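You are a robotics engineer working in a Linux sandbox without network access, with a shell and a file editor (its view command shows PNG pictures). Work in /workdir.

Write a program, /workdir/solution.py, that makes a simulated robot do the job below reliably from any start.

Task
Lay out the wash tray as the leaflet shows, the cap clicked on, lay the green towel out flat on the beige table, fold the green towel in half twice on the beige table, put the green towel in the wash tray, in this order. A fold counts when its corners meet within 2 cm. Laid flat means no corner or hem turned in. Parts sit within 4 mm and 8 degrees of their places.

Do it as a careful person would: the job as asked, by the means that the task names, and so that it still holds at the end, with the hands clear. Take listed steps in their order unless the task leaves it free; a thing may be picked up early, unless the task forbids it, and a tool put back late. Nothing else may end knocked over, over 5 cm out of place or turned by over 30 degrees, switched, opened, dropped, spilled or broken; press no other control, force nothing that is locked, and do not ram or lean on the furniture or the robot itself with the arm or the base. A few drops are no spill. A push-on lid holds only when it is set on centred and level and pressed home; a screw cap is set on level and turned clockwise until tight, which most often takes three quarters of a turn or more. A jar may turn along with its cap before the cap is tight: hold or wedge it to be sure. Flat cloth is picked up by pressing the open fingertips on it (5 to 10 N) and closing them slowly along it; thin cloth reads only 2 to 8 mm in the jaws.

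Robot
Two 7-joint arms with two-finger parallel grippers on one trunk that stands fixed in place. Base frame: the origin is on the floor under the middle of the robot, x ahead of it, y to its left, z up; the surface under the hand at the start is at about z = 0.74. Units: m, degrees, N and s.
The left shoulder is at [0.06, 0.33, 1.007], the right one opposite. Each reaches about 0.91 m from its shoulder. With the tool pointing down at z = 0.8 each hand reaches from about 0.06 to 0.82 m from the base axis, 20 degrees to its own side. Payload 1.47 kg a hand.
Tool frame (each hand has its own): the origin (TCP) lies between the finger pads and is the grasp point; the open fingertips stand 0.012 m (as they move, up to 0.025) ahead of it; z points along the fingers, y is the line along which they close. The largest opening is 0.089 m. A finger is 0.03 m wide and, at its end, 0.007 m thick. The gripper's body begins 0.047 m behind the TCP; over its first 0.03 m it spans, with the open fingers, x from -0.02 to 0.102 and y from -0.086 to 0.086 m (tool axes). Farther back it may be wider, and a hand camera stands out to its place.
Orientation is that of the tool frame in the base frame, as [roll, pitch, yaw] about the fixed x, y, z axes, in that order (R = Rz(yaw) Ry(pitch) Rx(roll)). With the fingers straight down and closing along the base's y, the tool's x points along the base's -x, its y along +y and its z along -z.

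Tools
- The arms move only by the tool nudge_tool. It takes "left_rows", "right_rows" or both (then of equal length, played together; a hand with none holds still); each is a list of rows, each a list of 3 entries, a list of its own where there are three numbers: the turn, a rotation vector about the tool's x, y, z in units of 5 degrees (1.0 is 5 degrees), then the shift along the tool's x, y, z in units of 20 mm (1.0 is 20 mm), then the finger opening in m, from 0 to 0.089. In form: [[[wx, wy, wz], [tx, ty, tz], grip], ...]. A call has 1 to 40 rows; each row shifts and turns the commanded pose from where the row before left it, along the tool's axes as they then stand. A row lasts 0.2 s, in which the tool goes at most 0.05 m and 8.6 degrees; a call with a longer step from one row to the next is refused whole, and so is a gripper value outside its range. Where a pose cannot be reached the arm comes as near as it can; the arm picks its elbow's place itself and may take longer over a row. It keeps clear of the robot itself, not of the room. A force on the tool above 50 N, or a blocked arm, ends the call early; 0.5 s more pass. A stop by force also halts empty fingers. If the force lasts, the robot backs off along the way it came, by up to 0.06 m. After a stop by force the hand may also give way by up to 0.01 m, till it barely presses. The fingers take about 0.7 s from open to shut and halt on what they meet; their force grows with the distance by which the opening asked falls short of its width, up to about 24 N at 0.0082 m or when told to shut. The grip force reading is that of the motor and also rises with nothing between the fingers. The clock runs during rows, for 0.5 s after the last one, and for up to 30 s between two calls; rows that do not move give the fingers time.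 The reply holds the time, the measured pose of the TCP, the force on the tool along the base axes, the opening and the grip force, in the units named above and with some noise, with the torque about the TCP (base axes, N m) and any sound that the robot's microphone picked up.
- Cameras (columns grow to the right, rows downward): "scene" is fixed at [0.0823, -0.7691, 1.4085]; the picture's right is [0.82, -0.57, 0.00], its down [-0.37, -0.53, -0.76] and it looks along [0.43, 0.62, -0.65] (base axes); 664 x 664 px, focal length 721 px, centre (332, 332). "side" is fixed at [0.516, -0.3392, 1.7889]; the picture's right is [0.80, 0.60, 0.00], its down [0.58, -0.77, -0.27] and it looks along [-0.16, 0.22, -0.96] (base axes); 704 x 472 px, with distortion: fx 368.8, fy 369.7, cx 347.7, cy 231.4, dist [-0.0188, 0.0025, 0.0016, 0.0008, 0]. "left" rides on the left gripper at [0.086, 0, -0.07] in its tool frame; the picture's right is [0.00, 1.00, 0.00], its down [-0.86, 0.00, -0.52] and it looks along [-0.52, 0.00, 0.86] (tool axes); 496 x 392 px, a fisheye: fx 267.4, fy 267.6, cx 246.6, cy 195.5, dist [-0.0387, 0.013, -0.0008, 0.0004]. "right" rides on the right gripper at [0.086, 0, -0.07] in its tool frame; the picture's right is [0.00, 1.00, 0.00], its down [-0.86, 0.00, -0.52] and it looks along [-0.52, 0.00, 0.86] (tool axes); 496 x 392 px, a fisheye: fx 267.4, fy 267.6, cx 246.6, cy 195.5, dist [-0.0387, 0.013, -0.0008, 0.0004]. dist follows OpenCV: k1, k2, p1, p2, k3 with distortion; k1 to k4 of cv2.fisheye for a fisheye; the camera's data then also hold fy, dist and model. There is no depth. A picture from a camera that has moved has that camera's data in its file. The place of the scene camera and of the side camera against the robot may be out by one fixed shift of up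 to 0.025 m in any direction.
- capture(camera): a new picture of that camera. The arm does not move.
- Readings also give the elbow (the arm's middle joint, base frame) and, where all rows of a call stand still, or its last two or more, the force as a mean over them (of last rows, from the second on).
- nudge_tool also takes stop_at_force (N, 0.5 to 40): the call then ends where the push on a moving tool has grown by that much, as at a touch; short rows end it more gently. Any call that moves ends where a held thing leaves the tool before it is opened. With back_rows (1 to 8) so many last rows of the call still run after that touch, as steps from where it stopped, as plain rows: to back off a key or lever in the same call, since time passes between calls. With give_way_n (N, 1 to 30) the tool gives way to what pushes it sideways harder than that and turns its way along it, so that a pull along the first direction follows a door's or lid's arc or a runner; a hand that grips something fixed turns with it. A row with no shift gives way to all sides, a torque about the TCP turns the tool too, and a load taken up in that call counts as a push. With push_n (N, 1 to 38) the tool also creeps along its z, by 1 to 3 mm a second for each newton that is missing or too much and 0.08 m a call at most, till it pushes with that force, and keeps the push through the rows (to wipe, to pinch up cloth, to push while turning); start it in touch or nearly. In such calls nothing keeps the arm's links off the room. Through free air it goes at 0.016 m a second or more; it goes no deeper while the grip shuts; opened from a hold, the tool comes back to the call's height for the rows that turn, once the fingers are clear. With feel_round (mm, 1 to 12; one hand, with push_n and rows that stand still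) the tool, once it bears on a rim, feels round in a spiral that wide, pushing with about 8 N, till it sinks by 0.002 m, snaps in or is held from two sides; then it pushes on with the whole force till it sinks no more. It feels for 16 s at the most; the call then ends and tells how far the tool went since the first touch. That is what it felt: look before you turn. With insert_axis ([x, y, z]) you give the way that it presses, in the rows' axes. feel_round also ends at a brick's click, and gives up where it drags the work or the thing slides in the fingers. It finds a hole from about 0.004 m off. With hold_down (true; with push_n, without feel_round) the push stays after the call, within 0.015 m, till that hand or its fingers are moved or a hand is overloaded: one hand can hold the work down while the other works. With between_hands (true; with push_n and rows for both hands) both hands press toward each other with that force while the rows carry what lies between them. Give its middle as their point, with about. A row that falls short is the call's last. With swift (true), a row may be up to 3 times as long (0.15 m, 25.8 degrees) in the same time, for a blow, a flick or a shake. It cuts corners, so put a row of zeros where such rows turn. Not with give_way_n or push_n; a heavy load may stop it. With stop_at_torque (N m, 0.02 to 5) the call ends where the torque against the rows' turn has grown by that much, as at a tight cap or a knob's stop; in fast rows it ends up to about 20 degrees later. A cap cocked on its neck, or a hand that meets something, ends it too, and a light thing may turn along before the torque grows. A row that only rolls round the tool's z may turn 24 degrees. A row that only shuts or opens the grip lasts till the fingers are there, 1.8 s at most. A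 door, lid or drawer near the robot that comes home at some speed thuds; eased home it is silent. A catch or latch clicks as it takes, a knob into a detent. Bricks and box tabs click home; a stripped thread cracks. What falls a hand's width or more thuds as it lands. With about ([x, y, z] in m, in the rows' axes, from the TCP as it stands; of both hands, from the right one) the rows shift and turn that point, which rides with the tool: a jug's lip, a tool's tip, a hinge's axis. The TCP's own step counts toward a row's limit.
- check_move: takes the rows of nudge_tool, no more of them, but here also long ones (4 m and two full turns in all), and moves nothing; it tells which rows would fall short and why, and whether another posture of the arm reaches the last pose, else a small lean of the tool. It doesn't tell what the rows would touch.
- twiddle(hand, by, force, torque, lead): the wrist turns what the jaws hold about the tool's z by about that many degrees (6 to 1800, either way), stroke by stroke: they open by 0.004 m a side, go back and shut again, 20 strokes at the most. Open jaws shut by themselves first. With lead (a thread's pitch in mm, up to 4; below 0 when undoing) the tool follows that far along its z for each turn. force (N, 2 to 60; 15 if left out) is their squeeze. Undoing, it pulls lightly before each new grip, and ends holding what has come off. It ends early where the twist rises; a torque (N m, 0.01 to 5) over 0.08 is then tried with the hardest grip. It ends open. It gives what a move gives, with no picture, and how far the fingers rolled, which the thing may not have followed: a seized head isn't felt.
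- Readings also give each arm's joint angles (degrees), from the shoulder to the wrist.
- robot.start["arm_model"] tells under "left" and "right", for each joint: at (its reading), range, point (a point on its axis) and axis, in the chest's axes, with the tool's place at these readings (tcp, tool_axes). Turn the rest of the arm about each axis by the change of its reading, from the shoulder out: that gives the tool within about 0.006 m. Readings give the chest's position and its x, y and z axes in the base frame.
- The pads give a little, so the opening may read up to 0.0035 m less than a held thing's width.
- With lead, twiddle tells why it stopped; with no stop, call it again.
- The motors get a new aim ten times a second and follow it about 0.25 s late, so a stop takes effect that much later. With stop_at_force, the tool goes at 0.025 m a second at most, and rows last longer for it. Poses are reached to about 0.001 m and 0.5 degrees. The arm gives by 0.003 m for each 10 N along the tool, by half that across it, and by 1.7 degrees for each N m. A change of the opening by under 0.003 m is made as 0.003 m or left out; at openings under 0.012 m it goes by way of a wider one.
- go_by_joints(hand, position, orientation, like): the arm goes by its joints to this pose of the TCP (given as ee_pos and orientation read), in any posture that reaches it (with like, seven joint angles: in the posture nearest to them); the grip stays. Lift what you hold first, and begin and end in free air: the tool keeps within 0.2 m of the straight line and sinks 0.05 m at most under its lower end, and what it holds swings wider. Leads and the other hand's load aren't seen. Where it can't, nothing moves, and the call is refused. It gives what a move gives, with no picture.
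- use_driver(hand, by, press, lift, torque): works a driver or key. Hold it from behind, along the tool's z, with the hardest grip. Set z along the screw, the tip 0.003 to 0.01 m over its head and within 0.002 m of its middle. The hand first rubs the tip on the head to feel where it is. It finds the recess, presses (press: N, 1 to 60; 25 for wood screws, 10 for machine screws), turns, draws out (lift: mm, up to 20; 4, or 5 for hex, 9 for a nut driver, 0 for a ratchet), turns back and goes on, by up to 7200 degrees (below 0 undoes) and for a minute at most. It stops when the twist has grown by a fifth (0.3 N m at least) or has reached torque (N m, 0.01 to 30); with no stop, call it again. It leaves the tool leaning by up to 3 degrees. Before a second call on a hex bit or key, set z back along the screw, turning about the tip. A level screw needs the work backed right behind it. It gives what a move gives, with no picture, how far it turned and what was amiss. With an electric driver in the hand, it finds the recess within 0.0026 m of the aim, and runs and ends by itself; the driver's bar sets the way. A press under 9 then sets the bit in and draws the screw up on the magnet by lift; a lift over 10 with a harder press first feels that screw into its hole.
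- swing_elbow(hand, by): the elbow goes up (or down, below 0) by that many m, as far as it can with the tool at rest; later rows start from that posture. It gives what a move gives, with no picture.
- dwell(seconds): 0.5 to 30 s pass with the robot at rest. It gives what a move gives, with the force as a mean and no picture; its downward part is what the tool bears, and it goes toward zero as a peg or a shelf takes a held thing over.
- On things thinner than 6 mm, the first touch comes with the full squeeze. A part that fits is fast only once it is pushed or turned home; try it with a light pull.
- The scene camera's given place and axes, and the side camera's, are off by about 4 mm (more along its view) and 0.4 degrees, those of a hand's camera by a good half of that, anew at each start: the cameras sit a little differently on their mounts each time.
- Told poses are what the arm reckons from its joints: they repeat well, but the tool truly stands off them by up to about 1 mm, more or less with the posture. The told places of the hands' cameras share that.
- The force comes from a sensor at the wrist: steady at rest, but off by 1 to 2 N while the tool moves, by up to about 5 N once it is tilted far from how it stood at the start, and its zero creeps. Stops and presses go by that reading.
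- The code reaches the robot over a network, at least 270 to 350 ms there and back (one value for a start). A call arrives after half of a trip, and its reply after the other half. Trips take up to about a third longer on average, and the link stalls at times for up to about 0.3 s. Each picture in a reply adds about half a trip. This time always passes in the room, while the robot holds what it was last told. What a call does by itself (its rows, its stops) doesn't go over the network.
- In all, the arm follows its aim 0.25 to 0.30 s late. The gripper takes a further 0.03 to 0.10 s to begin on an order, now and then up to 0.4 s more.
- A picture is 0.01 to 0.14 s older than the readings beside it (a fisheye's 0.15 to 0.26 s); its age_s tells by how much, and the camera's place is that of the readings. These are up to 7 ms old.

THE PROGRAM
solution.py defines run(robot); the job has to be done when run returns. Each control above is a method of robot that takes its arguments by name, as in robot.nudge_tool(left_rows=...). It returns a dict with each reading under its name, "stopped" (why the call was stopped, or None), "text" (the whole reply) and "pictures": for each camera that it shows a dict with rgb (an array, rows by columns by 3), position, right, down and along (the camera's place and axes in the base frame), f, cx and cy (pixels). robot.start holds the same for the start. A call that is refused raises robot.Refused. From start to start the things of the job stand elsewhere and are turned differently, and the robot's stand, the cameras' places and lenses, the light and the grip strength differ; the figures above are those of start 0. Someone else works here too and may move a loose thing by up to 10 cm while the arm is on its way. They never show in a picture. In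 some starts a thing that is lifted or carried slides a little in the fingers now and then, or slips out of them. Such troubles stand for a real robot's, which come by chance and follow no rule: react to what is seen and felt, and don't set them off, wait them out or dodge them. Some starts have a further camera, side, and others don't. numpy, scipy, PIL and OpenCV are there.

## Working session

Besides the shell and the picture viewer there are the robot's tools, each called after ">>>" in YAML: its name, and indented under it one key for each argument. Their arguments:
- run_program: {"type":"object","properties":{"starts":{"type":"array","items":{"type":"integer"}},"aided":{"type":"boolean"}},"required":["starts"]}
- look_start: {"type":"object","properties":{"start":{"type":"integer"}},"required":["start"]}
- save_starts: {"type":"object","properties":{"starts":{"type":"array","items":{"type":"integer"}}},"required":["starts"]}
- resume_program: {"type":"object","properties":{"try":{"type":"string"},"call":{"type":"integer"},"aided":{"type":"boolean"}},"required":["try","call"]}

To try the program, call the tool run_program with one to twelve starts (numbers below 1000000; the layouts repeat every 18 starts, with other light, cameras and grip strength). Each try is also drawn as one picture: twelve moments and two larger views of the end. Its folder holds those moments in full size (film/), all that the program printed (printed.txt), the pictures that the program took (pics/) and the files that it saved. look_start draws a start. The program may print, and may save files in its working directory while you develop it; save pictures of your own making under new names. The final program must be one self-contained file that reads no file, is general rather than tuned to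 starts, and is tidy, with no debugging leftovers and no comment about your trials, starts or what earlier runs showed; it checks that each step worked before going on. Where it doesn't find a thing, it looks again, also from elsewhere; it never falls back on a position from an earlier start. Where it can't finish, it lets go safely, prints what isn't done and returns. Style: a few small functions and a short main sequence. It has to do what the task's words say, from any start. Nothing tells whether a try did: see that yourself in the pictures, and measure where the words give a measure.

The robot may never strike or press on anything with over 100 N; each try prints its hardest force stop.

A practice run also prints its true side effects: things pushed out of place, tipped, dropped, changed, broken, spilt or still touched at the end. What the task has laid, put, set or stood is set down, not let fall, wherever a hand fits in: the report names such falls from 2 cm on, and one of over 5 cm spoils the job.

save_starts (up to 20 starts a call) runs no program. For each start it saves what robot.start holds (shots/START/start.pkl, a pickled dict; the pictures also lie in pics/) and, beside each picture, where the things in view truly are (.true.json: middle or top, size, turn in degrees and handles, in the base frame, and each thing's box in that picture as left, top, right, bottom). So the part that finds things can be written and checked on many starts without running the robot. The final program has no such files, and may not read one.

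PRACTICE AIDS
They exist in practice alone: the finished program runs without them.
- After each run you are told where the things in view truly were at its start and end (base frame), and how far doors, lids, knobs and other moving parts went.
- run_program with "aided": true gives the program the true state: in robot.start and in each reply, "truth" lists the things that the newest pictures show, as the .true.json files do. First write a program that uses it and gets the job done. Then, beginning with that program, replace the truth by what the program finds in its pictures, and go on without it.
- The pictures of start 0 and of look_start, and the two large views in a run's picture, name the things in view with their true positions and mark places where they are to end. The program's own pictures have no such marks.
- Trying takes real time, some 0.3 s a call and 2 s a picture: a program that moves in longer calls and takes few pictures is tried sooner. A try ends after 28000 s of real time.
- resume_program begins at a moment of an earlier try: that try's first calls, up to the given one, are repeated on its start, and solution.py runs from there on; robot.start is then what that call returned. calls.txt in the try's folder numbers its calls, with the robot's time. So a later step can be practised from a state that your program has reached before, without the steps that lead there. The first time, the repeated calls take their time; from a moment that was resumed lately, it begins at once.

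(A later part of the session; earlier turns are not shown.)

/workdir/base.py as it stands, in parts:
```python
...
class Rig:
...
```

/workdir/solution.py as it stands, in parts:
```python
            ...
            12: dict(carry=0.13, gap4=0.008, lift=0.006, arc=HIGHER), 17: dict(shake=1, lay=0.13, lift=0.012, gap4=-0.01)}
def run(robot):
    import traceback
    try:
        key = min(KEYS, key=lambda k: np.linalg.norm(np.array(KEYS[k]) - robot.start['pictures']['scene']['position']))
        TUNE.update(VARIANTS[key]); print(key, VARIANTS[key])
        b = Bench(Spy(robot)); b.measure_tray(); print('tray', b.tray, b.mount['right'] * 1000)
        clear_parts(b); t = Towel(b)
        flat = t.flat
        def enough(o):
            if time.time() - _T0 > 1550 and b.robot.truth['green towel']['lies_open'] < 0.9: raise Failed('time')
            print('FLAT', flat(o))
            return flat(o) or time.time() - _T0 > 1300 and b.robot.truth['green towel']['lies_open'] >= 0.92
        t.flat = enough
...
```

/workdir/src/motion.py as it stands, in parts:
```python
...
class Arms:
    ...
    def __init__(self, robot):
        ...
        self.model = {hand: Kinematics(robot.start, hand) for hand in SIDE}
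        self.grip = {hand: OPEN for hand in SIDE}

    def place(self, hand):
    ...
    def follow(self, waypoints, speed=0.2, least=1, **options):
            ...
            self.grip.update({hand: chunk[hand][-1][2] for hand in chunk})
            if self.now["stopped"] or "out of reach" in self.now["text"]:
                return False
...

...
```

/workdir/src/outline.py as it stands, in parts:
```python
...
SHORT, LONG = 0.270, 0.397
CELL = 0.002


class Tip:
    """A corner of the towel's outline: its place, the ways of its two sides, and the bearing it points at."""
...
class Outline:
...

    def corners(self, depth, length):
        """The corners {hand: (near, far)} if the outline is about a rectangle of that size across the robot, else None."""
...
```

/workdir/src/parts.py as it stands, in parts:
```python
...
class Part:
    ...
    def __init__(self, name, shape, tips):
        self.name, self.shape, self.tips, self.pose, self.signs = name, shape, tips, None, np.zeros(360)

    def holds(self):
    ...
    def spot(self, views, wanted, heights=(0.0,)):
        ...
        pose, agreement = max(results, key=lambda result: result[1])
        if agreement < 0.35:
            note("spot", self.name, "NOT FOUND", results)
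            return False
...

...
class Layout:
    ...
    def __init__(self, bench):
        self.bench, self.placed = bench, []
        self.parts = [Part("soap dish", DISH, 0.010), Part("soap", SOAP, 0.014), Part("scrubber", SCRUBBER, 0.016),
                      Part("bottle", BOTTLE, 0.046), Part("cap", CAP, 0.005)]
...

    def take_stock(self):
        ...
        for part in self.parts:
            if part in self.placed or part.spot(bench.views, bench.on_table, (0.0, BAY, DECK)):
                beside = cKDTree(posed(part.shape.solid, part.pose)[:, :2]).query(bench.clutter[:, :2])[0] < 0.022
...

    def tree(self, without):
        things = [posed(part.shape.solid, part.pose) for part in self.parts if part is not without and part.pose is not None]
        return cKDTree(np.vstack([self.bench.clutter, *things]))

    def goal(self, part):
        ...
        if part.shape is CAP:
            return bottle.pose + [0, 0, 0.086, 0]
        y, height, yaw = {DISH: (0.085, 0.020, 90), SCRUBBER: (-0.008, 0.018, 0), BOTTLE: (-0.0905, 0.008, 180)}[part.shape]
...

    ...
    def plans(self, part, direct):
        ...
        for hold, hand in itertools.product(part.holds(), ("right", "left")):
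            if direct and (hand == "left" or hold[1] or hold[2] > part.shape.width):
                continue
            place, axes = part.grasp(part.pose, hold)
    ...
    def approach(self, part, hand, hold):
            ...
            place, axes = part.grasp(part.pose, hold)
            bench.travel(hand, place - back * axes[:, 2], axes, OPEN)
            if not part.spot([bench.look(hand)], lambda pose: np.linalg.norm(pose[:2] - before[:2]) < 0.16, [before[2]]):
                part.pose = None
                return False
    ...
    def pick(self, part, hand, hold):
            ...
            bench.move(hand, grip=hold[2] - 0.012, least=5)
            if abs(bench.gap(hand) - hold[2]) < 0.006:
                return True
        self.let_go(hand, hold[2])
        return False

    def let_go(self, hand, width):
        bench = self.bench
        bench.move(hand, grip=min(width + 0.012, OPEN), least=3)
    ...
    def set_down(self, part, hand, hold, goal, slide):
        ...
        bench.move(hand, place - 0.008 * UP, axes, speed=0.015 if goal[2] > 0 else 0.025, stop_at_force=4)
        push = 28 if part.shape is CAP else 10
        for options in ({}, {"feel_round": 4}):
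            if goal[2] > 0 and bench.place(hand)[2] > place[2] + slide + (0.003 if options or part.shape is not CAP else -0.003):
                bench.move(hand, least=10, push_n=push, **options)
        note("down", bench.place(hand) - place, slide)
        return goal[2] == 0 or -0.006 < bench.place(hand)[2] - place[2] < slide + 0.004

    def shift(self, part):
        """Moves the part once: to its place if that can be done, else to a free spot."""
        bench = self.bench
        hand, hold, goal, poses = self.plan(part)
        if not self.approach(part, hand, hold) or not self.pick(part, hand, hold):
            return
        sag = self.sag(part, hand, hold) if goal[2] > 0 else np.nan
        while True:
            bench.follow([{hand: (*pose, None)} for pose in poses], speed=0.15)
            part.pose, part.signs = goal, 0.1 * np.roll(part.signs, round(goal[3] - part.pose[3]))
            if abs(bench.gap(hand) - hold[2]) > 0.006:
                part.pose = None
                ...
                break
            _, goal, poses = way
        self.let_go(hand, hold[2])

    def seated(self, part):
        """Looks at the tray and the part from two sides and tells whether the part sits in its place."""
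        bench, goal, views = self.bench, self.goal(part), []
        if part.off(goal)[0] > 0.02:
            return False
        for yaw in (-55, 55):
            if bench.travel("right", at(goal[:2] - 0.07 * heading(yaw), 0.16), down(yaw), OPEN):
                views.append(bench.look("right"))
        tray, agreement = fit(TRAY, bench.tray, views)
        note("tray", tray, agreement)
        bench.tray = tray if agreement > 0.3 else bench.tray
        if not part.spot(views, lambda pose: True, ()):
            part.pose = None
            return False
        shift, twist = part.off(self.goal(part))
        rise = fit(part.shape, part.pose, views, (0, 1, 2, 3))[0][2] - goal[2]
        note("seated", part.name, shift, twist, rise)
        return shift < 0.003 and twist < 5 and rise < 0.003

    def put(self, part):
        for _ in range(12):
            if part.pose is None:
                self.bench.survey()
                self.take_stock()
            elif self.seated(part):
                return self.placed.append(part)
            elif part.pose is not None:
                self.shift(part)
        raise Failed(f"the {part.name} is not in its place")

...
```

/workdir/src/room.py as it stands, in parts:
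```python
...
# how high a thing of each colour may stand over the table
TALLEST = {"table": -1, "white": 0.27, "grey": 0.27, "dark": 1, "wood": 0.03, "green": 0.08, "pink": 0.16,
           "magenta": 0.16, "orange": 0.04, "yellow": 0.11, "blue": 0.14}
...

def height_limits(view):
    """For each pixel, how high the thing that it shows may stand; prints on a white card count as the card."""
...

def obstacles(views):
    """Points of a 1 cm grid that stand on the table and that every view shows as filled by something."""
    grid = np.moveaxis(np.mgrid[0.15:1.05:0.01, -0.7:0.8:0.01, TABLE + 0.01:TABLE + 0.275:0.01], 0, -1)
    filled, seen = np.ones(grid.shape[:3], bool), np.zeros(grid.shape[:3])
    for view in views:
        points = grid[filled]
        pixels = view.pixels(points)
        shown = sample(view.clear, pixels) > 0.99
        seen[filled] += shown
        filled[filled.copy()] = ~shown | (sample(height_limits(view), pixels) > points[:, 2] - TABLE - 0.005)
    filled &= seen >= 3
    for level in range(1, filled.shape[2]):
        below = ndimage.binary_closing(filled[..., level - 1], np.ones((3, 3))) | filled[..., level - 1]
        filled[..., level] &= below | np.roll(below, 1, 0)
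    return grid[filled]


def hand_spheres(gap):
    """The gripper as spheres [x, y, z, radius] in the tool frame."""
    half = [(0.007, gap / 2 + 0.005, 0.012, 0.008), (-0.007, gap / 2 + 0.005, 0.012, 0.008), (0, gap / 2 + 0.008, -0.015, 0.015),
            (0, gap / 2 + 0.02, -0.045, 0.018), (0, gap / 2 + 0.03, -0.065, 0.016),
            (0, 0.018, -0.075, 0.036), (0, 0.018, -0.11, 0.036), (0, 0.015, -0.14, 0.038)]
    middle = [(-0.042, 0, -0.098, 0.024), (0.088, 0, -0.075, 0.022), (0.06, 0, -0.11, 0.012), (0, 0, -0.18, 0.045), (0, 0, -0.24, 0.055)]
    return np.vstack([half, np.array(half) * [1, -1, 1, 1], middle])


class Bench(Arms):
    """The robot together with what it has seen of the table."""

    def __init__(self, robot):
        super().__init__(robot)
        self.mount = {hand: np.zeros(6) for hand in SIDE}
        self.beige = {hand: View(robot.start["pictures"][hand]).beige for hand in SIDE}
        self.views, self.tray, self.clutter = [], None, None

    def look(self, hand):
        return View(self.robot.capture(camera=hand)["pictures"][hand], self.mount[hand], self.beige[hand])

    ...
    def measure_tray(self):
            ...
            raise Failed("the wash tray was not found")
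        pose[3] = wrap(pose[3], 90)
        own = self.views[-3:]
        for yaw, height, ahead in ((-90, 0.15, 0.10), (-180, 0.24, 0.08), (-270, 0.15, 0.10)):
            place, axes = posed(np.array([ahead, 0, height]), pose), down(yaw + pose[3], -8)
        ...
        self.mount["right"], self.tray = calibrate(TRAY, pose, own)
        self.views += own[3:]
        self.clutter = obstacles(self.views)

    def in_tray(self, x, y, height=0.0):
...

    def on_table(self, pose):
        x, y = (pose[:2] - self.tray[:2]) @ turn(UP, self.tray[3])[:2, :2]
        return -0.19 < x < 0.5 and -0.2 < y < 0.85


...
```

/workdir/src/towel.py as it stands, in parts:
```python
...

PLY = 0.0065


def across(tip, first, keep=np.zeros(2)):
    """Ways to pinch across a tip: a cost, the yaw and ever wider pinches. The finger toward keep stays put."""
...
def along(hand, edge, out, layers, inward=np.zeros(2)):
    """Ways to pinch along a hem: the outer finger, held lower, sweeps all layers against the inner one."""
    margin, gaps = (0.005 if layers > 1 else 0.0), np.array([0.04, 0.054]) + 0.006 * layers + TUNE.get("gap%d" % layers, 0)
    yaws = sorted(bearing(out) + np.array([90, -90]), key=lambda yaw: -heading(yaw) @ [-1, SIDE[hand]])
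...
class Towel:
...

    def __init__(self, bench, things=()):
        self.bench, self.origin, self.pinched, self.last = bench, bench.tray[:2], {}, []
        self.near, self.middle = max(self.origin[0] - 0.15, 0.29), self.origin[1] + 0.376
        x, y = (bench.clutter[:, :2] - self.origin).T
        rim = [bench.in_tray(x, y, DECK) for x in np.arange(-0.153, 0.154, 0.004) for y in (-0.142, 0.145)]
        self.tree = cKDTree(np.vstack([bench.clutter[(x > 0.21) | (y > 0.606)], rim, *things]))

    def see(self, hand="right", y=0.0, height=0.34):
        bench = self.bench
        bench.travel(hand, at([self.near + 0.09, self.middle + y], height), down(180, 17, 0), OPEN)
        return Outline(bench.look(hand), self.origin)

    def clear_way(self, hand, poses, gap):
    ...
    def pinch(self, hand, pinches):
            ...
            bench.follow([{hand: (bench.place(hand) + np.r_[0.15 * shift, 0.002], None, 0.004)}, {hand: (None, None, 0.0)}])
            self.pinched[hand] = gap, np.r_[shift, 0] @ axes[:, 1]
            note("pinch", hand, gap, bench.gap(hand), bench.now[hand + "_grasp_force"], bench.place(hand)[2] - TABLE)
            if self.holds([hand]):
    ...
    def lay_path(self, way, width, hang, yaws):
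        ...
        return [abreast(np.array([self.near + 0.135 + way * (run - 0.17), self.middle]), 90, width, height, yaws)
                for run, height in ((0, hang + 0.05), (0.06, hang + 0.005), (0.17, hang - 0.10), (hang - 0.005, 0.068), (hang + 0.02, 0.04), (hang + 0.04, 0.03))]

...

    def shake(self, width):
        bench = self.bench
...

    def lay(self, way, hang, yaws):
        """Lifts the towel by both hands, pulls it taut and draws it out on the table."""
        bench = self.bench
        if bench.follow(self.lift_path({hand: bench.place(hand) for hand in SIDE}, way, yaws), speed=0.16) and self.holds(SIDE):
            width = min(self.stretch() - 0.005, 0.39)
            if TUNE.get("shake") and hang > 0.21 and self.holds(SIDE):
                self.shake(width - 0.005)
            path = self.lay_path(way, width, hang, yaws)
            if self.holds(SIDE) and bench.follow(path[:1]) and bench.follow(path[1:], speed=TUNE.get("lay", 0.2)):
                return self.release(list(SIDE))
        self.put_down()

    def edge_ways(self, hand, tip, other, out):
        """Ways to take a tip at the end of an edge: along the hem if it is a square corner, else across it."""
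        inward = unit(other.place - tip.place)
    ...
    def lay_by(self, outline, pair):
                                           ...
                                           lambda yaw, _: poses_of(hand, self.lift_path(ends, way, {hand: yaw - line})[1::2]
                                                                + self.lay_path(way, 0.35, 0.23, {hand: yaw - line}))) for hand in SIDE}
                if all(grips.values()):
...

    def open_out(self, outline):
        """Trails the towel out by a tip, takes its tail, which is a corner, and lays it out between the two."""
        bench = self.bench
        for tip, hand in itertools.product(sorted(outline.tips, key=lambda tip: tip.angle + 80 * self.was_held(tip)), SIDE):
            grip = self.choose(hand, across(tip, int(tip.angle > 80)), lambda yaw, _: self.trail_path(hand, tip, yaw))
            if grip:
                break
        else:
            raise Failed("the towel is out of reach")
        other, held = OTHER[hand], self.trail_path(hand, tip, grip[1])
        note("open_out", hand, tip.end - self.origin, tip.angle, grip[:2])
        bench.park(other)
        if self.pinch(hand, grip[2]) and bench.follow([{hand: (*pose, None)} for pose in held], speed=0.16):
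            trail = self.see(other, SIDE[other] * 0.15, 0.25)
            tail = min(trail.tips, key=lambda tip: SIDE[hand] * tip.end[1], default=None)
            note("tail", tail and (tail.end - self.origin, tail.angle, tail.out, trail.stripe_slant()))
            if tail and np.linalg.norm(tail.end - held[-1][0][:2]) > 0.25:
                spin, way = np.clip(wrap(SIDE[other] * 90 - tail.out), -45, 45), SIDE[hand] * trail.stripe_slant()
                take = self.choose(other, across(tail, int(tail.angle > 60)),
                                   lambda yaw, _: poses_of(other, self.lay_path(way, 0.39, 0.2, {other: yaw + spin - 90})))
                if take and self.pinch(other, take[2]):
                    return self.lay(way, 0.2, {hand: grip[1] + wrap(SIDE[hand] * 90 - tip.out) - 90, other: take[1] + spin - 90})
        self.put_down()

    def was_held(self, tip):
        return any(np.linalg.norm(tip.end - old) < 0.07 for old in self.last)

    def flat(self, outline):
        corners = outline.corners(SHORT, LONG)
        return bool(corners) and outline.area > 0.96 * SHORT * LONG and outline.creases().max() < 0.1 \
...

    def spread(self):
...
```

```bash
cd /workdir; cp -r src src_017; python3 - <<'E'
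import re
def sub(f, a, b):
    s=open(f).read(); assert s.count(a)==1, (f, a, s.count(a)); open(f,'w').write(s.replace(a,b))
R='src/room.py'
s=open(R).read()
i=s.index('def height_limits'); j=s.index('def hand_spheres')
s=s[:i]+'''def obstacles(views):
    """Points of a 1 cm grid that stand on the table and that every view shows as filled by something."""
    grid = np.moveaxis(np.mgrid[0.15:1.05:0.01, -0.7:0.8:0.01, TABLE + 0.01:TABLE + 0.175:0.01], 0, -1)
    filled, seen = np.ones(grid.shape[:3], bool), np.zeros(grid.shape[:3])
    for view in views:
        points = grid[filled]
        pixels = view.pixels(points)
        shown = sample(view.clear, pixels) > 0.99
        limits = ndimage.maximum_filter(np.float32([TALLEST[name] for name in NAMES])[view.labels], 5)
        seen[filled] += shown
        filled[filled.copy()] = ~shown | (sample(limits, pixels) > points[:, 2] - TABLE - 0.005)
    filled &= seen >= 3
    for level in range(1, filled.shape[2]):
        below = ndimage.binary_closing(filled[..., level - 1], np.ones((3, 3))) | filled[..., level - 1]
        filled[..., level] &= below | np.roll(below, 1, 0)
    return grid[filled]


def easel(ups, sides, backs=0.0):
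    """Points of the leaflet's easel, by their shares of the way up, to the left, and from the card to the prop."""
    ups, sides, backs = (np.ravel(shares) for shares in np.broadcast_arrays(ups, sides, backs))
    return np.c_[0.145 * ups - 0.0965 + 0.193 * (1 - ups) * backs, 0.21 * sides, 0.265 * ups]


def find_leaflet(views, tray):
    """The points that the leaflet fills: it stands behind the tray, where a white border meets the table."""
    poses = np.mgrid[0.27:0.44:0.01, -0.01:0.15:0.01, 0:1, -16:17:4].reshape(4, -1).T + tray
    borders = [np.vstack([easel(np.linspace(0.08, 0.7, 8), [[-1 - grow / 0.21], [1 + grow / 0.21]]),
                          easel(-grow / 0.3, np.linspace(-0.9, 0.9, 14))]) for grow in (-0.009, 0.009)]
    inner, outer = (np.array([posed(border, pose) for pose in poses]) for border in borders)
    score = sum(sample(view.mask("white", "grey") * view.clear, view.pixels(inner))
                * sample(view.mask("table", "wood") * view.clear, view.pixels(outer)) for view in views).sum(1)
    note("leaflet", poses[score.argmax()] - tray, score.max())
    return posed(easel(*np.mgrid[0:1:24j, -1.02:1.02:36j, 0:1:12j]), poses[score.argmax()])


'''+s[j:]
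open(R,'w').write(s)
sub(R,'"white": 0.27, "grey": 0.27,','"white": 0.14, "grey": 0.07,')
sub(R,'self.views, self.tray, self.clutter = [], None, None','self.views, self.tray, self.clutter, self.leaflet = [], None, None, None')
sub(R,'''        self.views += own[3:]
        self.clutter = obstacles(self.views)
''','''        self.views += own[3:]
        self.clutter = obstacles(self.views)
''')
sub(R,'''        pose[3] = wrap(pose[3], 90)
''','''        pose[3] = wrap(pose[3], 90)
        self.leaflet = find_leaflet(self.views, pose)
''')
sub(R,'''    def on_table(self, pose):
        x, y = (pose[:2] - self.tray[:2]) @ turn(UP, self.tray[3])[:2, :2]
        return -0.19 < x < 0.5 and -0.2 < y < 0.85
''','''    def from_tray(self, points):
        """How far points lie ahead of the tray's middle and to its left."""
        return ((np.asarray(points)[..., :2] - self.tray[:2]) @ turn(UP, self.tray[3])[:2, :2]).T

    def may_lie(self, pose):
        """Whether a loose part can rest in that pose: on the open table, or in the tray."""
        x, y = self.from_tray(pose)
        if abs(x) < 0.153 and abs(y) < 0.145:
            return pose[2] > 0 and (pose[2] > BAY) == (x > 0.06)
        return pose[2] == 0 and -0.19 < x < 0.5 and -0.2 < y < (0.85 if x > 0.17 else 0.61)

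    def retire(self):
        """Sets down whatever a hand still holds, and takes both hands out of the way."""
        for hand in SIDE:
            if self.gap(hand) > max(self.grip[hand], 0.001) + 0.001:
                self.move(hand, at(self.place(hand), 0.015), stop_at_force=4)
                self.move(hand, grip=min(self.gap(hand) + 0.02, OPEN), least=3)
            self.park(hand)
''')
P='src/parts.py'
sub(P,'''        self.name, self.shape, self.tips, self.pose, self.signs = name, shape, tips, None, np.zeros(360)
''','''        self.name, self.shape, self.tips = name, shape, tips
        self.pose, self.signs, self.barred = None, np.zeros(360), []
''')
sub(P,'''        if agreement < 0.35:
''','''        if agreement < (0.35 if self.pose is not None and np.linalg.norm(pose[:2] - self.pose[:2]) < 0.01 else 0.45):
''')
sub(P,'''        self.bench, self.placed = bench, []
''','''        self.bench, self.placed, self.clicked = bench, [], False
''')
sub(P,'bench.views, bench.on_table,','bench.views, bench.may_lie,')
sub(P,'''    def tree(self, without):
        things = [posed(part.shape.solid, part.pose) for part in self.parts if part is not without and part.pose is not None]
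        return cKDTree(np.vstack([self.bench.clutter, *things]))
''','''    def solids(self, without=None):
        things = [posed(part.shape.solid, part.pose) for part in self.parts if part is not without and part.pose is not None]
        return np.vstack([self.bench.leaflet, *things])

    def tree(self, without):
        return cKDTree(np.vstack([self.bench.clutter, self.solids(without)]))
''')
sub(P,'0.086, 0]','0.094, 0]')
sub(P,'''            if direct and (hand == "left" or hold[1] or hold[2] > part.shape.width):
''','''            if (hand, hold) in part.barred or direct and (hand == "left" or hold[1] or hold[2] > part.shape.width):
''')
sub(P,'''            bench.travel(hand, place - back * axes[:, 2], axes, OPEN)
            if not part.spot([bench.look(hand)], lambda pose: np.linalg.norm(pose[:2] - before[:2]) < 0.16, [before[2]]):
''','''            if not bench.travel(hand, place - back * axes[:, 2], axes, OPEN):
                part.barred.append((hand, hold))
                return False
            if not part.spot([bench.look(hand)], lambda pose: np.linalg.norm(pose[:2] - before[:2]) < 0.16 and bench.may_lie(pose)
                             or np.linalg.norm(pose[:2] - before[:2]) < 0.03, [before[2]]):
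''')
sub(P,'''            if abs(bench.gap(hand) - hold[2]) < 0.006:
                return True
        self.let_go(hand, hold[2])
        return False
''','''            if abs(bench.gap(hand) - hold[2]) < 0.006:
                part.barred = []
                return True
        part.barred.append((hand, hold))
        self.let_go(hand, hold[2])
        return False
''')
sub(P,'''        push = 28 if part.shape is CAP else 10
        for options in ({}, {"feel_round": 4}):
            if goal[2] > 0 and bench.place(hand)[2] > place[2] + slide + (0.003 if options or part.shape is not CAP else -0.003):
                bench.move(hand, least=10, push_n=push, **options)
        note("down", bench.place(hand) - place, slide)
        return goal[2] == 0 or -0.006 < bench.place(hand)[2] - place[2] < slide + 0.004
''','''        for options in ({}, {"feel_round": 4}):
            if goal[2] > 0 and bench.place(hand)[2] > place[2] + slide + (0.005 if part.shape is CAP else 0.003):
                bench.move(hand, least=10, push_n=8, **options)
                self.clicked |= part.shape is CAP and "snap" in bench.now["text"]
        note("down", bench.place(hand) - place, slide)
        if goal[2] > 0 and part.shape is CAP:
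            return self.press_home(hand)
        return goal[2] == 0 or -0.006 < bench.place(hand)[2] - place[2] < slide + 0.004

    def press_home(self, hand):
        """Presses the cap harder and harder till it is heard to click."""
        for push in (10, 14, 18, 23, 29):
            if not self.clicked:
                self.bench.move(hand, least=6, push_n=push)
                self.clicked = "snap" in self.bench.now["text"]
        return self.clicked
''')
sub(P,'''        sag = self.sag(part, hand, hold) if goal[2] > 0 else np.nan
        while True:''','''        sag, aim = self.sag(part, hand, hold) if goal[2] > 0 else np.nan, goal
        while True:''')
sub(P,'''            _, goal, poses = way
        self.let_go(hand, hold[2])

    def seated(self, part):
        """Looks at the tray and the part from two sides and tells whether the part sits in its place."""
        bench, goal, views = self.bench, self.goal(part), []
        if part.off(goal)[0] > 0.02:
            return False
        for yaw in (-55, 55):
            if bench.travel("right", at(goal[:2] - 0.07 * heading(yaw), 0.16), down(yaw), OPEN):
                views.append(bench.look("right"))
        tray, agreement = fit(TRAY, bench.tray, views)
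        note("tray", tray, agreement)
        bench.tray = tray if agreement > 0.3 else bench.tray
        if not part.spot(views, lambda pose: True, ()):
            part.pose = None
            return False
        shift, twist = part.off(self.goal(part))
        rise = fit(part.shape, part.pose, views, (0, 1, 2, 3))[0][2] - goal[2]
        note("seated", part.name, shift, twist, rise)
        return shift < 0.003 and twist < 5 and rise < 0.003
''','''            _, goal, poses = way
        self.let_go(hand, hold[2])
        if goal is not aim:
            self.inspect(aim)

    def inspect(self, place):
        """Looks at a place in the tray from two sides, and measures the tray and the parts in it anew."""
        bench, views = self.bench, []
        for yaw in (-55, 55):
            if bench.travel("right", at(place[:2] - 0.07 * heading(yaw), 0.16), down(yaw), OPEN):
                views.append(bench.look("right"))
        tray, agreement = fit(TRAY, bench.tray, views)
        note("tray", tray, agreement)
        bench.tray = tray if agreement > 0.3 else bench.tray
        for part in self.placed:
            if np.linalg.norm(part.pose[:2] - place[:2]) < 0.02:
                part.spot(views, None, ())
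        return views

    def seated(self, part):
        """Tells from a close look whether the part sits in its place."""
        if part.off(self.goal(part))[0] > 0.02:
            return False
        views = self.inspect(self.goal(part))
        if not part.spot(views, None, ()):
            part.pose = None
            return False
        shift, twist = part.off(self.goal(part))
        rise = fit(part.shape, part.pose, views, (0, 1, 2, 3))[0][2] - self.goal(part)[2]
        note("seated", part.name, shift, twist, rise)
        return shift < 0.003 and twist < 4.5 and rise < 0.003 and part.shape is not CAP
''')
sub(P,'''            elif self.seated(part):
''','''            elif self.clicked or self.seated(part):
''')
E
grep -h '^spot' runs/009_*/log.txt | awk '{print $2, $NF}' | sort | awk '{a[$1]=a[$1]" "$2} END{for(k in a) print k, a[k]}' | cut -c1-700; for r in runs/009_*; do grep '^spot' $r/log.txt | head -5 | awk '{printf "%s ", $NF}'; echo; done
```

```text
scrubber  0.58 0.6 0.62 0.67 0.69 0.7 0.71 0.72 0.74 0.75 0.78 0.79 0.81 0.81 0.81 0.81 0.82 0.83 0.84 0.84 0.84 0.85 0.85 0.89 0.9 0.91 0.91 0.92 0.94 0.94 0.95 0.95 0.96 0.99 1.0 1.0 1.0
cap  0.0)] 0.0)] 0.0)] 0.35 0.36 0.38 0.38 0.4 0.4 0.4 0.41 0.43 0.44 0.44 0.45 0.46 0.46 0.46 0.46 0.47 0.47 0.48 0.48 0.48 0.49 0.49 0.49 0.49 0.5 0.5 0.5 0.5 0.51 0.51 0.51 0.51 0.51 0.51 0.51 0.51 0.53 0.55 0.56 0.56 0.57 0.57 0.57 0.58 0.6 0.6 0.6 0.61 0.61 0.61 0.64 0.65 0.66 0.66 0.68 0.68 0.68 0.69 0.7 0.7 0.72 0.72 0.74 0.76 0.77 0.78 0.8 0.8 0.8 0.81 0.81 0.81 0.82 0.82 0.82 0.84 0.85 0.86 0.86 0.86 0.86 0.86 0.86 0.87 0.88 0.88 0.89 0.89 0.89 0.89 0.9 0.9 0.9 0.91 0.91 0.92 0.92 0.92 0.94 0.94 0.94 0.94 0.95 0.95 0.95 0.96 0.96 0.98 0.99 0.99 0.99 0.99 1.0 1.0 1.0 1.0 1.0 1.0 1.0 1.0 1.0 1.0 1.0 1.0 1.0 1.0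 np.float64(0.31875))] np.float64(0.3235294117647059))] np.float64(0.339622
bottle  0.35 0.38 0.39 0.4 0.51 0.54 0.54 0.57 0.57 0.57 0.6 0.6 0.61 0.61 0.61 0.62 0.64 0.64 0.65 0.66 0.67 0.68 0.69 0.69 0.7 0.71 0.71 0.72 0.73 0.75 0.78 0.78 0.78 0.78 0.79 0.8 0.8 0.81 0.82 0.82 0.82 0.83 0.84 0.85 0.86 0.9 0.91 0.96 0.96 0.99
soap  0.54 0.59 0.65 0.69 0.71 0.74 0.76 0.76 0.79 0.88 0.88 0.9 0.9 0.91 0.91 0.91 0.94 0.94 0.95 0.95 0.95 0.95 0.96 0.96 0.96 0.97 0.97 0.99 0.99 0.99 0.99 0.99 0.99 1.0 1.0 1.0 1.0 1.0 1.0 1.0 1.0 1.0 1.0 1.0 1.0 1.0 1.0 1.0 1.0 1.0 1.0 1.0 1.0 1.0 1.0 1.0 1.0 1.0 1.0 1.0 1.0 1.0 1.0 1.0 1.0 1.0 1.0 1.0 1.0 1.0 1.0
0.91 0.91 0.75 0.6 0.7 
0.96 0.95 0.72 0.62 0.95 
0.96 0.94 0.7 0.79 0.76 
0.97 1.0 0.81 0.73 0.9 
0.95 0.88 0.69 0.78 0.81 
0.95 0.99 0.58 0.57 0.8 
```

```bash
cd /workdir; python3 - <<'E'
def sub(f, a, b):
    s=open(f).read(); assert s.count(a)==1, (f, a, s.count(a)); open(f,'w').write(s.replace(a,b))
M='src/motion.py'; P='src/parts.py'; O='src/outline.py'; T='src/towel.py'
sub(M,'''        self.grip = {hand: OPEN for hand in SIDE}
''','''        self.grip, self.snapped = {hand: OPEN for hand in SIDE}, False
''')
sub(M,'''            if self.now["stopped"] or "out of reach"''','''            self.snapped |= "snap" in self.now["text"]
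            if self.now["stopped"] or "out of reach"''')
sub(P,'''        self.bench, self.placed, self.clicked = bench, [], False
''','''        self.bench, self.placed = bench, []
''')
sub(P,'''                self.clicked |= part.shape is CAP and "snap" in bench.now["text"]
''','')
sub(P,'''            if not self.clicked:
                self.bench.move(hand, least=6, push_n=push)
                self.clicked = "snap" in self.bench.now["text"]
        return self.clicked
''','''            if not self.bench.snapped:
                self.bench.move(hand, least=6, push_n=push)
        return self.bench.snapped
''')
sub(P,'''    def put(self, part):
''','''    def put(self, part):
        self.bench.snapped = False
''')
sub(P,'elif self.clicked or self.seated(part):','elif self.bench.snapped if part.shape is CAP else self.seated(part):')
sub(P,' and rise < 0.003 and part.shape is not CAP',' and rise < 0.003')

s=open(O).read(); i=s.index('    def corners(')
s=s[:i]+'''    def corners(self, folds):
        """The corner places {hand: [near, far]} if the outline is that of the towel folded so often, across the robot."""
        if len(self.tips) < 4:
            return None
        skew = wrap(cv2.minAreaRect(self.ring.astype(np.float32))[2], 90)
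        tips = [max(self.tips, key=lambda tip: tip.place @ heading(skew + way)) for way in (135, 45, -135, -45)]
        places = np.array([tip.place for tip in tips]).reshape(2, 2, 2)
        sizes = [np.linalg.norm(np.diff(places, axis=axis), axis=2).ravel() for axis in (1, 0)] + [self.area / SHORT / LONG]
        note("corners", folds, round(skew), sizes, [(int(tip.angle), int(tip.blunt * 1000)) for tip in tips])
        sized = all(np.all((low < size) & (size < high)) for size, (low, high) in zip(sizes, SIZES[folds]))
        square = folds or all(tip.blunt < 0.009 and 62 < tip.angle < 108 for tip in tips) and self.creases().max() < 0.1
        return dict(zip(SIDE, places)) if sized and square and abs(skew) < 20 else None


'''
s=s.replace('''CELL = 0.002
''','''CELL = 0.002
# the least and the greatest depth, length and share of the whole area, flat and after each fold
SIZES = [((0.260, 0.292), (0.380, 0.418), (1.0, 1.1)), ((0.122, 0.158), (0.380, 0.425), (0.5, 0.59)), ((0.122, 0.165), (0.18, 0.235), (0.26, 0.33))]
''')
open(O,'w').write(s)

sub(T,'''    def __init__(self, bench, things=()):
        self.bench, self.origin, self.pinched, self.last = bench, bench.tray[:2], {}, []
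        self.near, self.middle = max(self.origin[0] - 0.15, 0.29), self.origin[1] + 0.376
''','''    def __init__(self, bench, things):
        self.bench, self.origin, self.pinched, self.last, self.tails = bench, bench.tray[:2], {}, [], []
        self.near, self.middle = max(self.origin[0] - 0.135, 0.29), self.origin[1] + 0.374
''')
sub(T,'rim, *things]))','rim, things]))')
sub(T,'''        bench.travel(hand, at([self.near + 0.09, self.middle + y], height), down(180, 17, 0), OPEN)
        return Outline(bench.look(hand), self.origin)
''','''        bench.travel(hand, at([self.near + 0.07, self.middle + y], height), down(180, 17, 0), OPEN)
        return Outline(bench.look(hand), self.origin)

    def overlook(self):
        """The towel's outline, seen from over the strip or else from further to the right or left."""
        self.bench.park("left")
        for y in (0.0, -0.2, 0.1):
            outline = self.see(y=y)
            report(self, "see", outline)
            if outline.tips:
                return outline
        raise Failed("the towel was not found")
''')
sub(T,'''            self.pinched[hand] = gap, np.r_[shift, 0] @ axes[:, 1]
''','''            if self.holds([hand]) and bench.now[hand + "_grasp_force"] < 12:
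                note("pinch weak", bench.gap(hand), bench.now[hand + "_grasp_force"])
                for grip in (bench.gap(hand) + 0.006, 0.0):
                    bench.move(hand, grip=grip)
            self.pinched[hand] = gap, np.r_[shift, 0] @ axes[:, 1]
''')
sub(T,'((0, hang + 0.05), (0.06, hang + 0.005),','((0, hang + 0.075), (0.045, hang + 0.005),')
s=open(T).read(); i=s.index('    def shake('); j=s.index('    def edge_ways(')
s=s[:i]+'''    def lay(self, way, hang, yaws):
        """Lifts the towel by both hands, pulls it taut and draws it out on the table."""
        bench = self.bench
        if bench.follow(self.lift_path({hand: bench.place(hand) for hand in SIDE}, way, yaws), speed=0.16) and self.holds(SIDE):
            for width in min(self.stretch() - 0.005, 0.39) - np.arange(0, 0.1, 0.01):
                path = self.lay_path(way, width, hang, yaws)
                if all(self.clear_way(hand, poses_of(hand, path), 0.04) > 0.002 for hand in SIDE):
                    note("lay", way, width)
                    if self.holds(SIDE) and bench.follow(path[:1]) and bench.follow(path[1:], speed=TUNE.get("lay", 0.2)):
                        return self.release(list(SIDE))
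                    break
        self.put_down()

'''+s[j:]
s=s.replace('self.lay_path(way, 0.35, 0.23,','self.lay_path(way, 0.365, 0.23,')
i=s.index('    def open_out(')
s=s[:i]+'''    def open_out(self, outline):
        """Trails the towel out by a tip, takes its tail, which is a corner, and lays it out between the two."""
        bench = self.bench

        def whole_path(yaw, _):
            laid = {hand: yaw + wrap(SIDE[hand] * 90 - tip.out) - 90}
            return self.trail_path(hand, tip, yaw) + poses_of(hand, self.lay_path(1, 0.39, 0.2, laid) + self.lay_path(-1, 0.39, 0.2, laid))

        for tip, hand in itertools.product(sorted(outline.tips, key=self.doubt), SIDE):
            grip = self.choose(hand, across(tip, int(tip.angle > 80)), whole_path)
            if grip:
                break
        else:
            raise Failed("the towel is out of reach")
        other, held = OTHER[hand], self.trail_path(hand, tip, grip[1])
        note("open_out", hand, tip.end - self.origin, tip.angle, grip[:2])
        bench.park(other)
        if self.pinch(hand, grip[2]) and bench.follow([{hand: (*pose, None)} for pose in held], speed=0.16) and self.holds([hand]):
            trail = self.see(other, SIDE[other] * 0.15, 0.25)
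            tail = min(trail.tips, key=lambda tip: SIDE[hand] * tip.end[1], default=None)
            note("tail", tail and (tail.end - self.origin, tail.angle, tail.out, trail.stripe_slant(), np.linalg.norm(tail.end - held[-1][0][:2])))
            if tail and np.linalg.norm(tail.end - held[-1][0][:2]) > (0.32 if len(self.tails) < 2 else 0.25):
                spin, way = np.clip(wrap(SIDE[other] * 90 - tail.out), -45, 45), SIDE[hand] * trail.stripe_slant()
                take = self.choose(other, across(tail, int(tail.angle > 60)),
                                   lambda yaw, _: poses_of(other, self.lay_path(way, 0.39, 0.2, {other: yaw + spin - 90})))
                if take and self.pinch(other, take[2]):
                    self.tails = []
                    return self.lay(way, 0.2, {hand: grip[1] + wrap(SIDE[hand] * 90 - tip.out) - 90, other: take[1] + spin - 90})
            self.tails += [tail.end] if tail else []
        self.put_down()

    def was_held(self, tip):
        return any(np.linalg.norm(tip.end - old) < 0.07 for old in self.last)

    def doubt(self, tip):
        """How unlike a corner worth taking a tip is; the tail of the last trail is a sure one."""
        return tip.angle + 80 * self.was_held(tip) - 80 * any(np.linalg.norm(tip.end - tail) < 0.04 for tail in self.tails[-1:])

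    def flat_corners(self, outline):
        """The corners if the towel lies flat and well inside the strip."""
        corners = outline.corners(0)
        if corners:
            x, y = self.bench.from_tray(np.vstack(list(corners.values())))
            return corners if x.min() > -0.18 and 0.16 < y.min() and y.max() < 0.597 else None

    def spread(self, outline, force=False):
        """Works the towel till it lies flat, at least once if forced; gives its corners."""
        best, stalls = 0.0, 0
        for _ in range(20):
            if not force and self.flat_corners(outline):
                return self.flat_corners(outline)
            force, stalls, best = False, (stalls + 1) * (outline.area < best + 0.003), max(best, outline.area)
            pairs = outline.long_edges() if stalls < 2 + 2 * (outline.area > 0.85 * SHORT * LONG) else []
            pairs.sort(key=lambda pair: pair[0] + (2 if stalls else -1) * all(map(self.was_held, pair[1:])))
            if not any(self.lay_by(outline, pair[1:]) for pair in pairs):
                best = 0.0
                self.open_out(outline)
            outline = self.overlook()
        raise Failed("the towel is not laid out flat")

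    def fold_path(self, edge, target, start, layers, yaw):
        """Poses that carry a pinch near an edge up over the crease and down to its mirror image near the target."""
        out = unit(edge - target)
        end = start + target - edge + out * (2 * (edge - start) @ out - TUNE.get("over%d" % layers, 0.005))
        return [(at(start + share * (end - start), 0.025 + 2 * PLY * layers * share + rise * np.linalg.norm(end - start) / 2), down(yaw))
                for share, rise in TUNE.get("arc", ARC)]

    def fold(self, jobs, layers):
        """Takes each hand's point of a hem over to its point of the opposite hem."""
        bench, out = self.bench, unit(sum(edge - target for edge, target in jobs.values()))
        middle = np.mean([edge for edge, _ in jobs.values()], 0)
        grips = {hand: self.choose(hand, along(hand, edge, out, layers, unit(middle - edge)),
                                   lambda yaw, spot: self.fold_path(edge, target, spot, layers, yaw)) for hand, (edge, target) in jobs.items()}
        note("fold", {hand: grip and grip[:2] for hand, grip in grips.items()})
        if not all(grips.values()) or not all(self.pinch(hand, grips[hand][2]) for hand in jobs):
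            return self.put_down()
        paths = {hand: self.fold_path(*jobs[hand], (bench.place(hand) + 0.025 * bench.axes(hand)[:, 2])[:2], layers, grips[hand][1]) for hand in jobs}
        tell(self, "PINCHED")
        bench.follow([{hand: (*paths[hand][k], None) for hand in jobs} for k in range(len(ARC))], speed=0.1)
        ends = {}
        for hand, path in paths.items():
            for gap in np.arange(TUNE.get("open%d" % layers, 0.06), 0.03, -0.005):
                ends[hand] = path[-1][0] - np.r_[out, 0] * (gap / 2 - 0.003), path[-1][1], gap
                if room(self.tree, [ends[hand][:2]], gap) > 0.001:
                    break
        note("ends", [end[2] for end in ends.values()])
        bench.follow([ends], least=5)
        bench.follow([{hand: (place + rise * UP, None, None) for hand, (place, _, _) in ends.items()} for rise in (0.05, 0.2)], speed=0.15)

    def fold_lengthwise(self, corners):
        """Folds the far hem onto the near one, a little to the left: the second fold pushes this layer out at the right."""
        left = unit(np.sum(corners["left"] - corners["right"], 0))
        inset = {hand: -SIDE[hand] * 0.02 * left for hand in SIDE}
        self.fold({hand: (corners[hand][1] + inset[hand], corners[hand][0] + inset[hand] + TUNE.get("skew", 0.008) * left) for hand in ("right", "left")}, 1)

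    def fold_crosswise(self, corners):
        self.bench.park("right")
        share = TUNE.get("share", 0.55)
        self.fold({"left": tuple([share, 1 - share] @ corners[hand] for hand in ("right", "left"))}, 2)

    def stow(self, corners):
        """Takes the folded towel by its crease and draws it over the rim into the tray's bay."""
        bench, crease = self.bench, corners["right"].mean(0)
        out, carry = unit(crease - corners["left"].mean(0)), TUNE.get("carry", 0.13)
        spin = wrap(bench.tray[3] - 90 - bearing(out))

        def path(yaw, _=None):
            return [(at(crease - 0.05 * out, 0.06), down(yaw))] + [
                (bench.in_tray(-0.05, y, height), down(yaw + spin)) for y, height in ((0.27, carry), (0.08, carry), (0.02, 0.08), (-0.03, 0.04))]

        grip = self.choose("right", along("right", crease, out, 4), path)
        note("stow", grip and grip[:2])
        if grip and self.pinch("right", grip[2]):
            tell(self, "PINCHED")
            bench.follow([{"right": (*pose, None)} for pose in path(grip[1])], speed=0.11)
            bench.move("right", bench.place("right") + TUNE.get("lift", 0.006) * UP)
            self.release(["right"])

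    def in_bay(self):
        """Whether the towel lies in the tray's bay, folded twice."""
        bench = self.bench
        bench.travel("right", bench.in_tray(-0.09, 0.05, 0.27), down(180, 17, 0), OPEN)
        outline = Outline(bench.look("right"), self.origin, 0.02)
        report(self, "bay", outline)
        if not outline.corners(2):
            return False
        x, y = bench.from_tray(outline.ring)
        note("in bay", x.min(), x.max(), y.min(), y.max())
        return np.abs(x + 0.044).max() < 0.105 and np.abs(y).max() < 0.143

    def advance(self, step, corners, folds):
        """Repeats a step while the towel stays as it was; gives its corners once it shows one more fold, else None."""
        for _ in range(3):
            step(corners)
            outline = self.overlook()
            if outline.corners(folds + 1):
                return outline.corners(folds + 1)
            corners = outline.corners(folds)
            if not corners:
                return None

    def finish(self):
        """Spreads, folds and stows the towel, beginning anew where a step has gone wrong."""
        for attempt in range(TUNE.get("attempts", 5)):
            corners = self.spread(self.overlook(), force=attempt > 0)
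            corners = self.advance(self.fold_lengthwise, corners, 0)
            corners = corners and self.advance(self.fold_crosswise, corners, 1)
            for _ in range(3):
                if corners:
                    self.stow(corners)
                    if self.in_bay():
                        return
                    corners = self.overlook().corners(2)
        raise Failed("the towel is not folded twice and in the tray")


'''
s=s.replace('''PLY = 0.0065
''','''PLY = 0.0065
# a fold's path: the share of the way, and the height as a share of half the way
ARC = ((0.03, 0.3), (0.17, 0.68), (0.35, 0.9), (0.5, 0.97), (0.65, 0.8), (0.8, 0.5), (0.92, 0.22), (1, 0))
''')
s=s.replace('np.array([0.04, 0.054]) + 0.006 * layers + TUNE.get("gap%d" % layers, 0)','np.array([0, 0.014]) + TUNE.get("gap%d" % layers, {1: 0.046, 2: 0.052, 4: 0.072}[layers])')
open(T,'w').write(s)
open('src/main.py','w').write('''def run(robot):
    bench = Bench(robot)
    try:
        bench.measure_tray()
        layout = Layout(bench)
        for part in layout.parts:
            layout.put(part)
        Towel(bench, layout.solids()).finish()
    except (Failed, robot.Refused) as reason:
        print(f"The job is not finished: {reason}.")
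    bench.retire()
''')
E
cat > ef.py <<'E'

VARIANTS = {}
_run = run
def run(robot):
    import traceback
    key = min(KEYS, key=lambda k: np.linalg.norm(np.array(KEYS[k]) - robot.start['pictures']['scene']['position']))
    TUNE.update(dict(attempts=2)); TUNE.update(VARIANTS.get(key, {})); print(key, TUNE)
    _m = Bench.measure_tray
    def m(b): _m(b); print('tray', b.tray, b.mount['right'] * 1000)
    Bench.measure_tray = m
    _o = Towel.overlook
    def o(t):
        if time.time() - _T0 > TUNE.get('limit', 3300): raise Failed('dev time limit')
        return _o(t)
    Towel.overlook = o
    try: _run(Spy(robot))
    except Exception: print(traceback.format_exc())
    print('END real %d' % (time.time() - _T0))
E
cat > mk.sh <<'E'
#!/bin/bash
cd /workdir; ./build.sh src/{head,motion,cam,shapes,room,parts,outline,towel,main,dev}.py keys.py tw.py ${1:-ef.py}
E
chmod +x mk.sh; ./mk.sh; python3 -m pyflakes solution.py 2>/dev/null | head
```

```text
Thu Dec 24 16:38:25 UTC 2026
```

```bash
cd /workdir; python3 - <<'E'
def sub(f, a, b):
    s=open(f).read(); assert s.count(a)==1, (f, a, s.count(a)); open(f,'w').write(s.replace(a,b))
T='src/towel.py'
sub(T,'''        for y in (0.0, -0.2, 0.1):
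            outline = self.see(y=y)
            report(self, "see", outline)
            if outline.tips:
''','''        for y in (0.0, -0.2, -0.35, 0.1):
            outline = self.see(y=y)
            report(self, "see", outline)
            if outline.tips and outline.centre[1] > self.middle + y - 0.2:
''')
sub(T,'''            return [(at(crease - 0.05 * out, 0.06), down(yaw))] + [
                (bench.in_tray(-0.05, y, height), down(yaw + spin)) for y, height in ((0.27, carry), (0.08, carry), (0.02, 0.08), (-0.03, 0.04))]
''','''            way = ((np.clip(bench.from_tray(crease)[1] - 0.11, 0.08, 0.27), carry), (0.08, carry), (0.02, 0.08), (-0.03, 0.04))
            return [(at(crease - 0.05 * out, 0.06), down(yaw))] + [(bench.in_tray(-0.05, y, height), down(yaw + spin)) for y, height in way]
''')
sub('src/room.py','if self.gap(hand) > max(self.grip[hand], 0.001) + 0.001:','if self.gap(hand) > self.grip[hand] + 0.0015 and self.now[hand + "_grasp_force"] > 3:')
sub('ef.py','''    try: _run(Spy''','''    _b = Towel.in_bay
    def bay(t): print('IN BAY', _b(t)); snap(t.bench); return True
    Towel.in_bay = bay
    try: _run(Spy''')
E
./mk.sh; timeout 550 python3 fake.py 009_start1 '009_start1:<60'; grep -v '^  #\|TRUE' /tmp/fk/log.txt | sed 's/np.float64//g; s/array//g; s/  */ /g; s/\(\.[0-9][0-9][0-9]\)[0-9]*/\1/g' | cut -c1-150 | head -70
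```

```text
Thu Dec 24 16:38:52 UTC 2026
1 {'attempts': 2}
leaflet [ 0.36 0.07 0. -4. ] 60.177
tray [ 0.395 -0.340 0. 0.192] [ 4.387 0.018 -3.256 -3.523 -1.384 -4.334]
spot soap dish [ 0.641 0.023 0. 73.693] 0.96
spot soap [ 0.458 -0.102 0. 81.631] 0.95
spot scrubber [ 0.559 0.143 0. 33.166] 0.72
spot bottle [ 0.649 0.250 0. 82. ] 0.62
spot cap [0.716 0.157 0. 0.508] 0.95
plan soap dish ((0.013), 'right', (0, 0, 0.058), ([ 0.500, -0.255, 0.02 , 90.192])) [0.641 0.023 0.786]
spot soap dish [ 0.641 0.021 0. 74.613] 0.79
spot soap dish [ 0.641 0.022 0. 74.312] 0.69
plan soap dish ((0.012), 'right', (180, 0, 0.058), ([ 0.500, -0.255, 0.02 , 90.192])) [0.641 0.022 0.786]
spot soap dish [ 0.724 -0.074 0. 4.032] 0.56
plan soap dish ((-0.009), 'right', (180, -54, 0.058), ([ 0.593, 0.009, 0. , 15.459])) [ 0.712 -0.075 0.946 ]
spot soap dish NOT FOUND [(([ 0.725, -0.083, 0. , -1.442]), (0.258)), (None, 0.0)]
spot soap dish NOT FOUND [(([ 0.723, -0.135, 0. , 173.329]), (0.254)), (None, 0.0), (([ 0.495, -0.253, 0.028 , 92.229]), (0.315))]
spot soap [ 0.458 -0.101 0. 80.821] 0.56
spot scrubber [ 0.565 0.141 0. 35.877] 0.98
spot bottle NOT FOUND [(([ 0.649, 0.250, 0. , 82. ]), 0.0), (None, 0.0), (None, 0.0), (None, 0.0)]
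spot cap NOT FOUND [(([0.716, 0.157, 0. , 0.508]), 0.0), (None, 0.0), (None, 0.0), (([ 0.505 , -0.224, 0.028 , 156.270]), (0.188))]
spot soap dish NOT FOUND [(([ 0.721, -0.135, 0. , 173.376]), (0.253)), (None, 0.0), (([ 0.501, -0.261, 0.028 , 89.615]), (0.291))]
spot soap NOT FOUND [(([ 0.458, -0.101, 0. , 80.821]), 0.0), (([ 0.883, -0.388, 0. , -4.923]), (0.275)), (None, 0.0), (([ 0.500, -0.258, 0.028 , 90.92
spot scrubber NOT FOUND [(([ 0.565 , 0.141, 0. , 35.877]), 0.0), (None, 0.0), (None, 0.0), (None, 0.0)]
spot bottle NOT FOUND [(([ 0.649, 0.250, 0. , 82. ]), 0.0), (None, 0.0), (None, 0.0), (None, 0.0)]
spot cap NOT FOUND [(([0.716, 0.157, 0. , 0.508]), 0.0), (None, 0.0), (None, 0.0), (([ 0.495 , -0.299, 0.028 , 179.152]), (0.064))]
spot soap dish NOT FOUND [(([ 0.722, -0.079, 0. , 170.397]), (0.271)), (None, 0.0), (([ 0.504, -0.264, 0.028 , 93.122]), (0.215))]
spot soap [ 0.502 -0.259 0.028 90.583] 0.52
spot scrubber [ 0.559 0.137 0. 32.079] 0.5
spot bottle [ 0.647 0.254 0. 82. ] 0.74
spot cap [0.719 0.153 0. 0.508] 0.7
spot soap dish NOT FOUND [(([ 0.743, 0.173, 0. , 182.608]), (0.147)), (None, 0.0), (([ 0.5 , -0.258, 0.028 , 90.327]), (0.395))]
spot soap [ 0.502 -0.257 0.028 90.871] 0.58
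spot scrubber NOT FOUND [(([ 0.559, 0.137, 0. , 32.079]), 0.0), (None, 0.0), (([ 0.349 , -0.482, 0.006 , 0.710]), (0.191)), (([ 0.498, -0.358, 0.028 ,
spot bottle [ 0.539 -0.106 0. -138. ] 0.54
spot cap [0.712 0.158 0. 0.508] 0.59
spot soap dish NOT FOUND [(None, 0.0), (None, 0.0), (([ 0.502, -0.258, 0.028 , 92.528]), (0.350))]
spot soap [ 0.502 -0.255 0.028 88.599] 0.51
spot scrubber NOT FOUND [(([ 0.559, 0.137, 0. , 32.079]), 0.0), (None, 0.0), (None, 0.0), (([ 0.503, -0.352, 0.028 , 0.157]), (0.387))]
spot bottle NOT FOUND [(([ 0.541, -0.107, 0. , -138. ]), (0.083)), (([ 0.542, -0.106, 0. , 47.674]), (0.063)), (None, 0.0), (([ 0.504, -0.433 , 0.028 
spot cap NOT FOUND [(([0.712, 0.158, 0. , 0.508]), 0.0), (([ 0.677, -0.243, 0. , 71.189]), (0.318)), (None, 0.0), (([ 0.514, -0.235, 0.028 , 125.183])
spot soap dish NOT FOUND [(([ 0.689 , 0.180, 0. , -9.373]), (0.131)), (None, 0.0), (([ 0.498, -0.261, 0.028 , 81.876]), (0.230))]
spot soap [ 0.500 -0.261 0.028 86.815] 0.51
spot scrubber NOT FOUND [(([ 0.559, 0.137, 0. , 32.079]), 0.0), (None, 0.0), (None, 0.0), (([ 0.506 , -0.351, 0.028 , 0.213 ]), (0.272))]
spot bottle NOT FOUND [(([ 0.539, -0.106, 0. , -138. ]), 0.0), (None, 0.0), (([ 0.470, -0.415, 0.006 , 1.881]), (0.052)), (([ 0.498 , -0.429 , 0.028 ,
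spot cap [0.715 0.162 0. 0.508] 0.8
spot soap dish NOT FOUND [(([ 0.921, 0.190, 0. , 90.248]), (0.330)), (None, 0.0), (([ 0.502, -0.256, 0.028 , 92.972 ]), (0.173))]
spot soap [ 0.502 -0.256 0.028 90.706] 0.8
spot scrubber NOT FOUND [(([ 0.559, 0.137, 0. , 32.079]), 0.0), (None, 0.0), (None, 0.0), (([ 0.502, -0.350, 0.028 , 1.605]), (0.271))]
spot bottle NOT FOUND [(([ 0.539, -0.106, 0. , -138. ]), 0.0), (None, 0.0), (None, 0.0), (([ 0.506, -0.431, 0.028 , 127.433]), (0.345))]
spot cap [0.687 0.116 0. 0.508] 0.94
spot soap dish NOT FOUND [(([ 0.516, -0.087, 0. , 158.764]), (0.085)), (None, 0.0), (([ 0.498, -0.247 , 0.028 , 91.070]), (0.348))]
spot soap [ 0.501 -0.253 0.028 91.545] 0.67
spot scrubber [ 0.501 -0.338 0.028 1.783] 0.48
spot bottle NOT FOUND [(([ 0.539, -0.106, 0. , -138. ]), 0.0), (None, 0.0), (None, 0.0), (None, 0.0)]
spot cap [ 0.539 -0.110 0. 0.508] 0.55
spot soap dish NOT FOUND [(([ 0.509, -0.116, 0. , -19.072]), (0.072)), (None, 0.0), (([ 0.518, -0.174, 0.028 , 182.017]), (0.343))]
spot soap [ 0.538 -0.324 0. 92.287] 0.54
spot scrubber NOT FOUND [(([ 0.501, -0.338, 0.028 , 1.783]), 0.0), (None, 0.0), (None, 0.0), (None, 0.0)]
spot bottle NOT FOUND [(([ 0.539, -0.106, 0. , -138. ]), 0.0), (None, 0.0), (None, 0.0), (None, 0.0)]
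spot cap [ 0.669 -0.565 0. 0.508] 0.67
The job is not finished: the soap dish is not in its place.
END real 39
```

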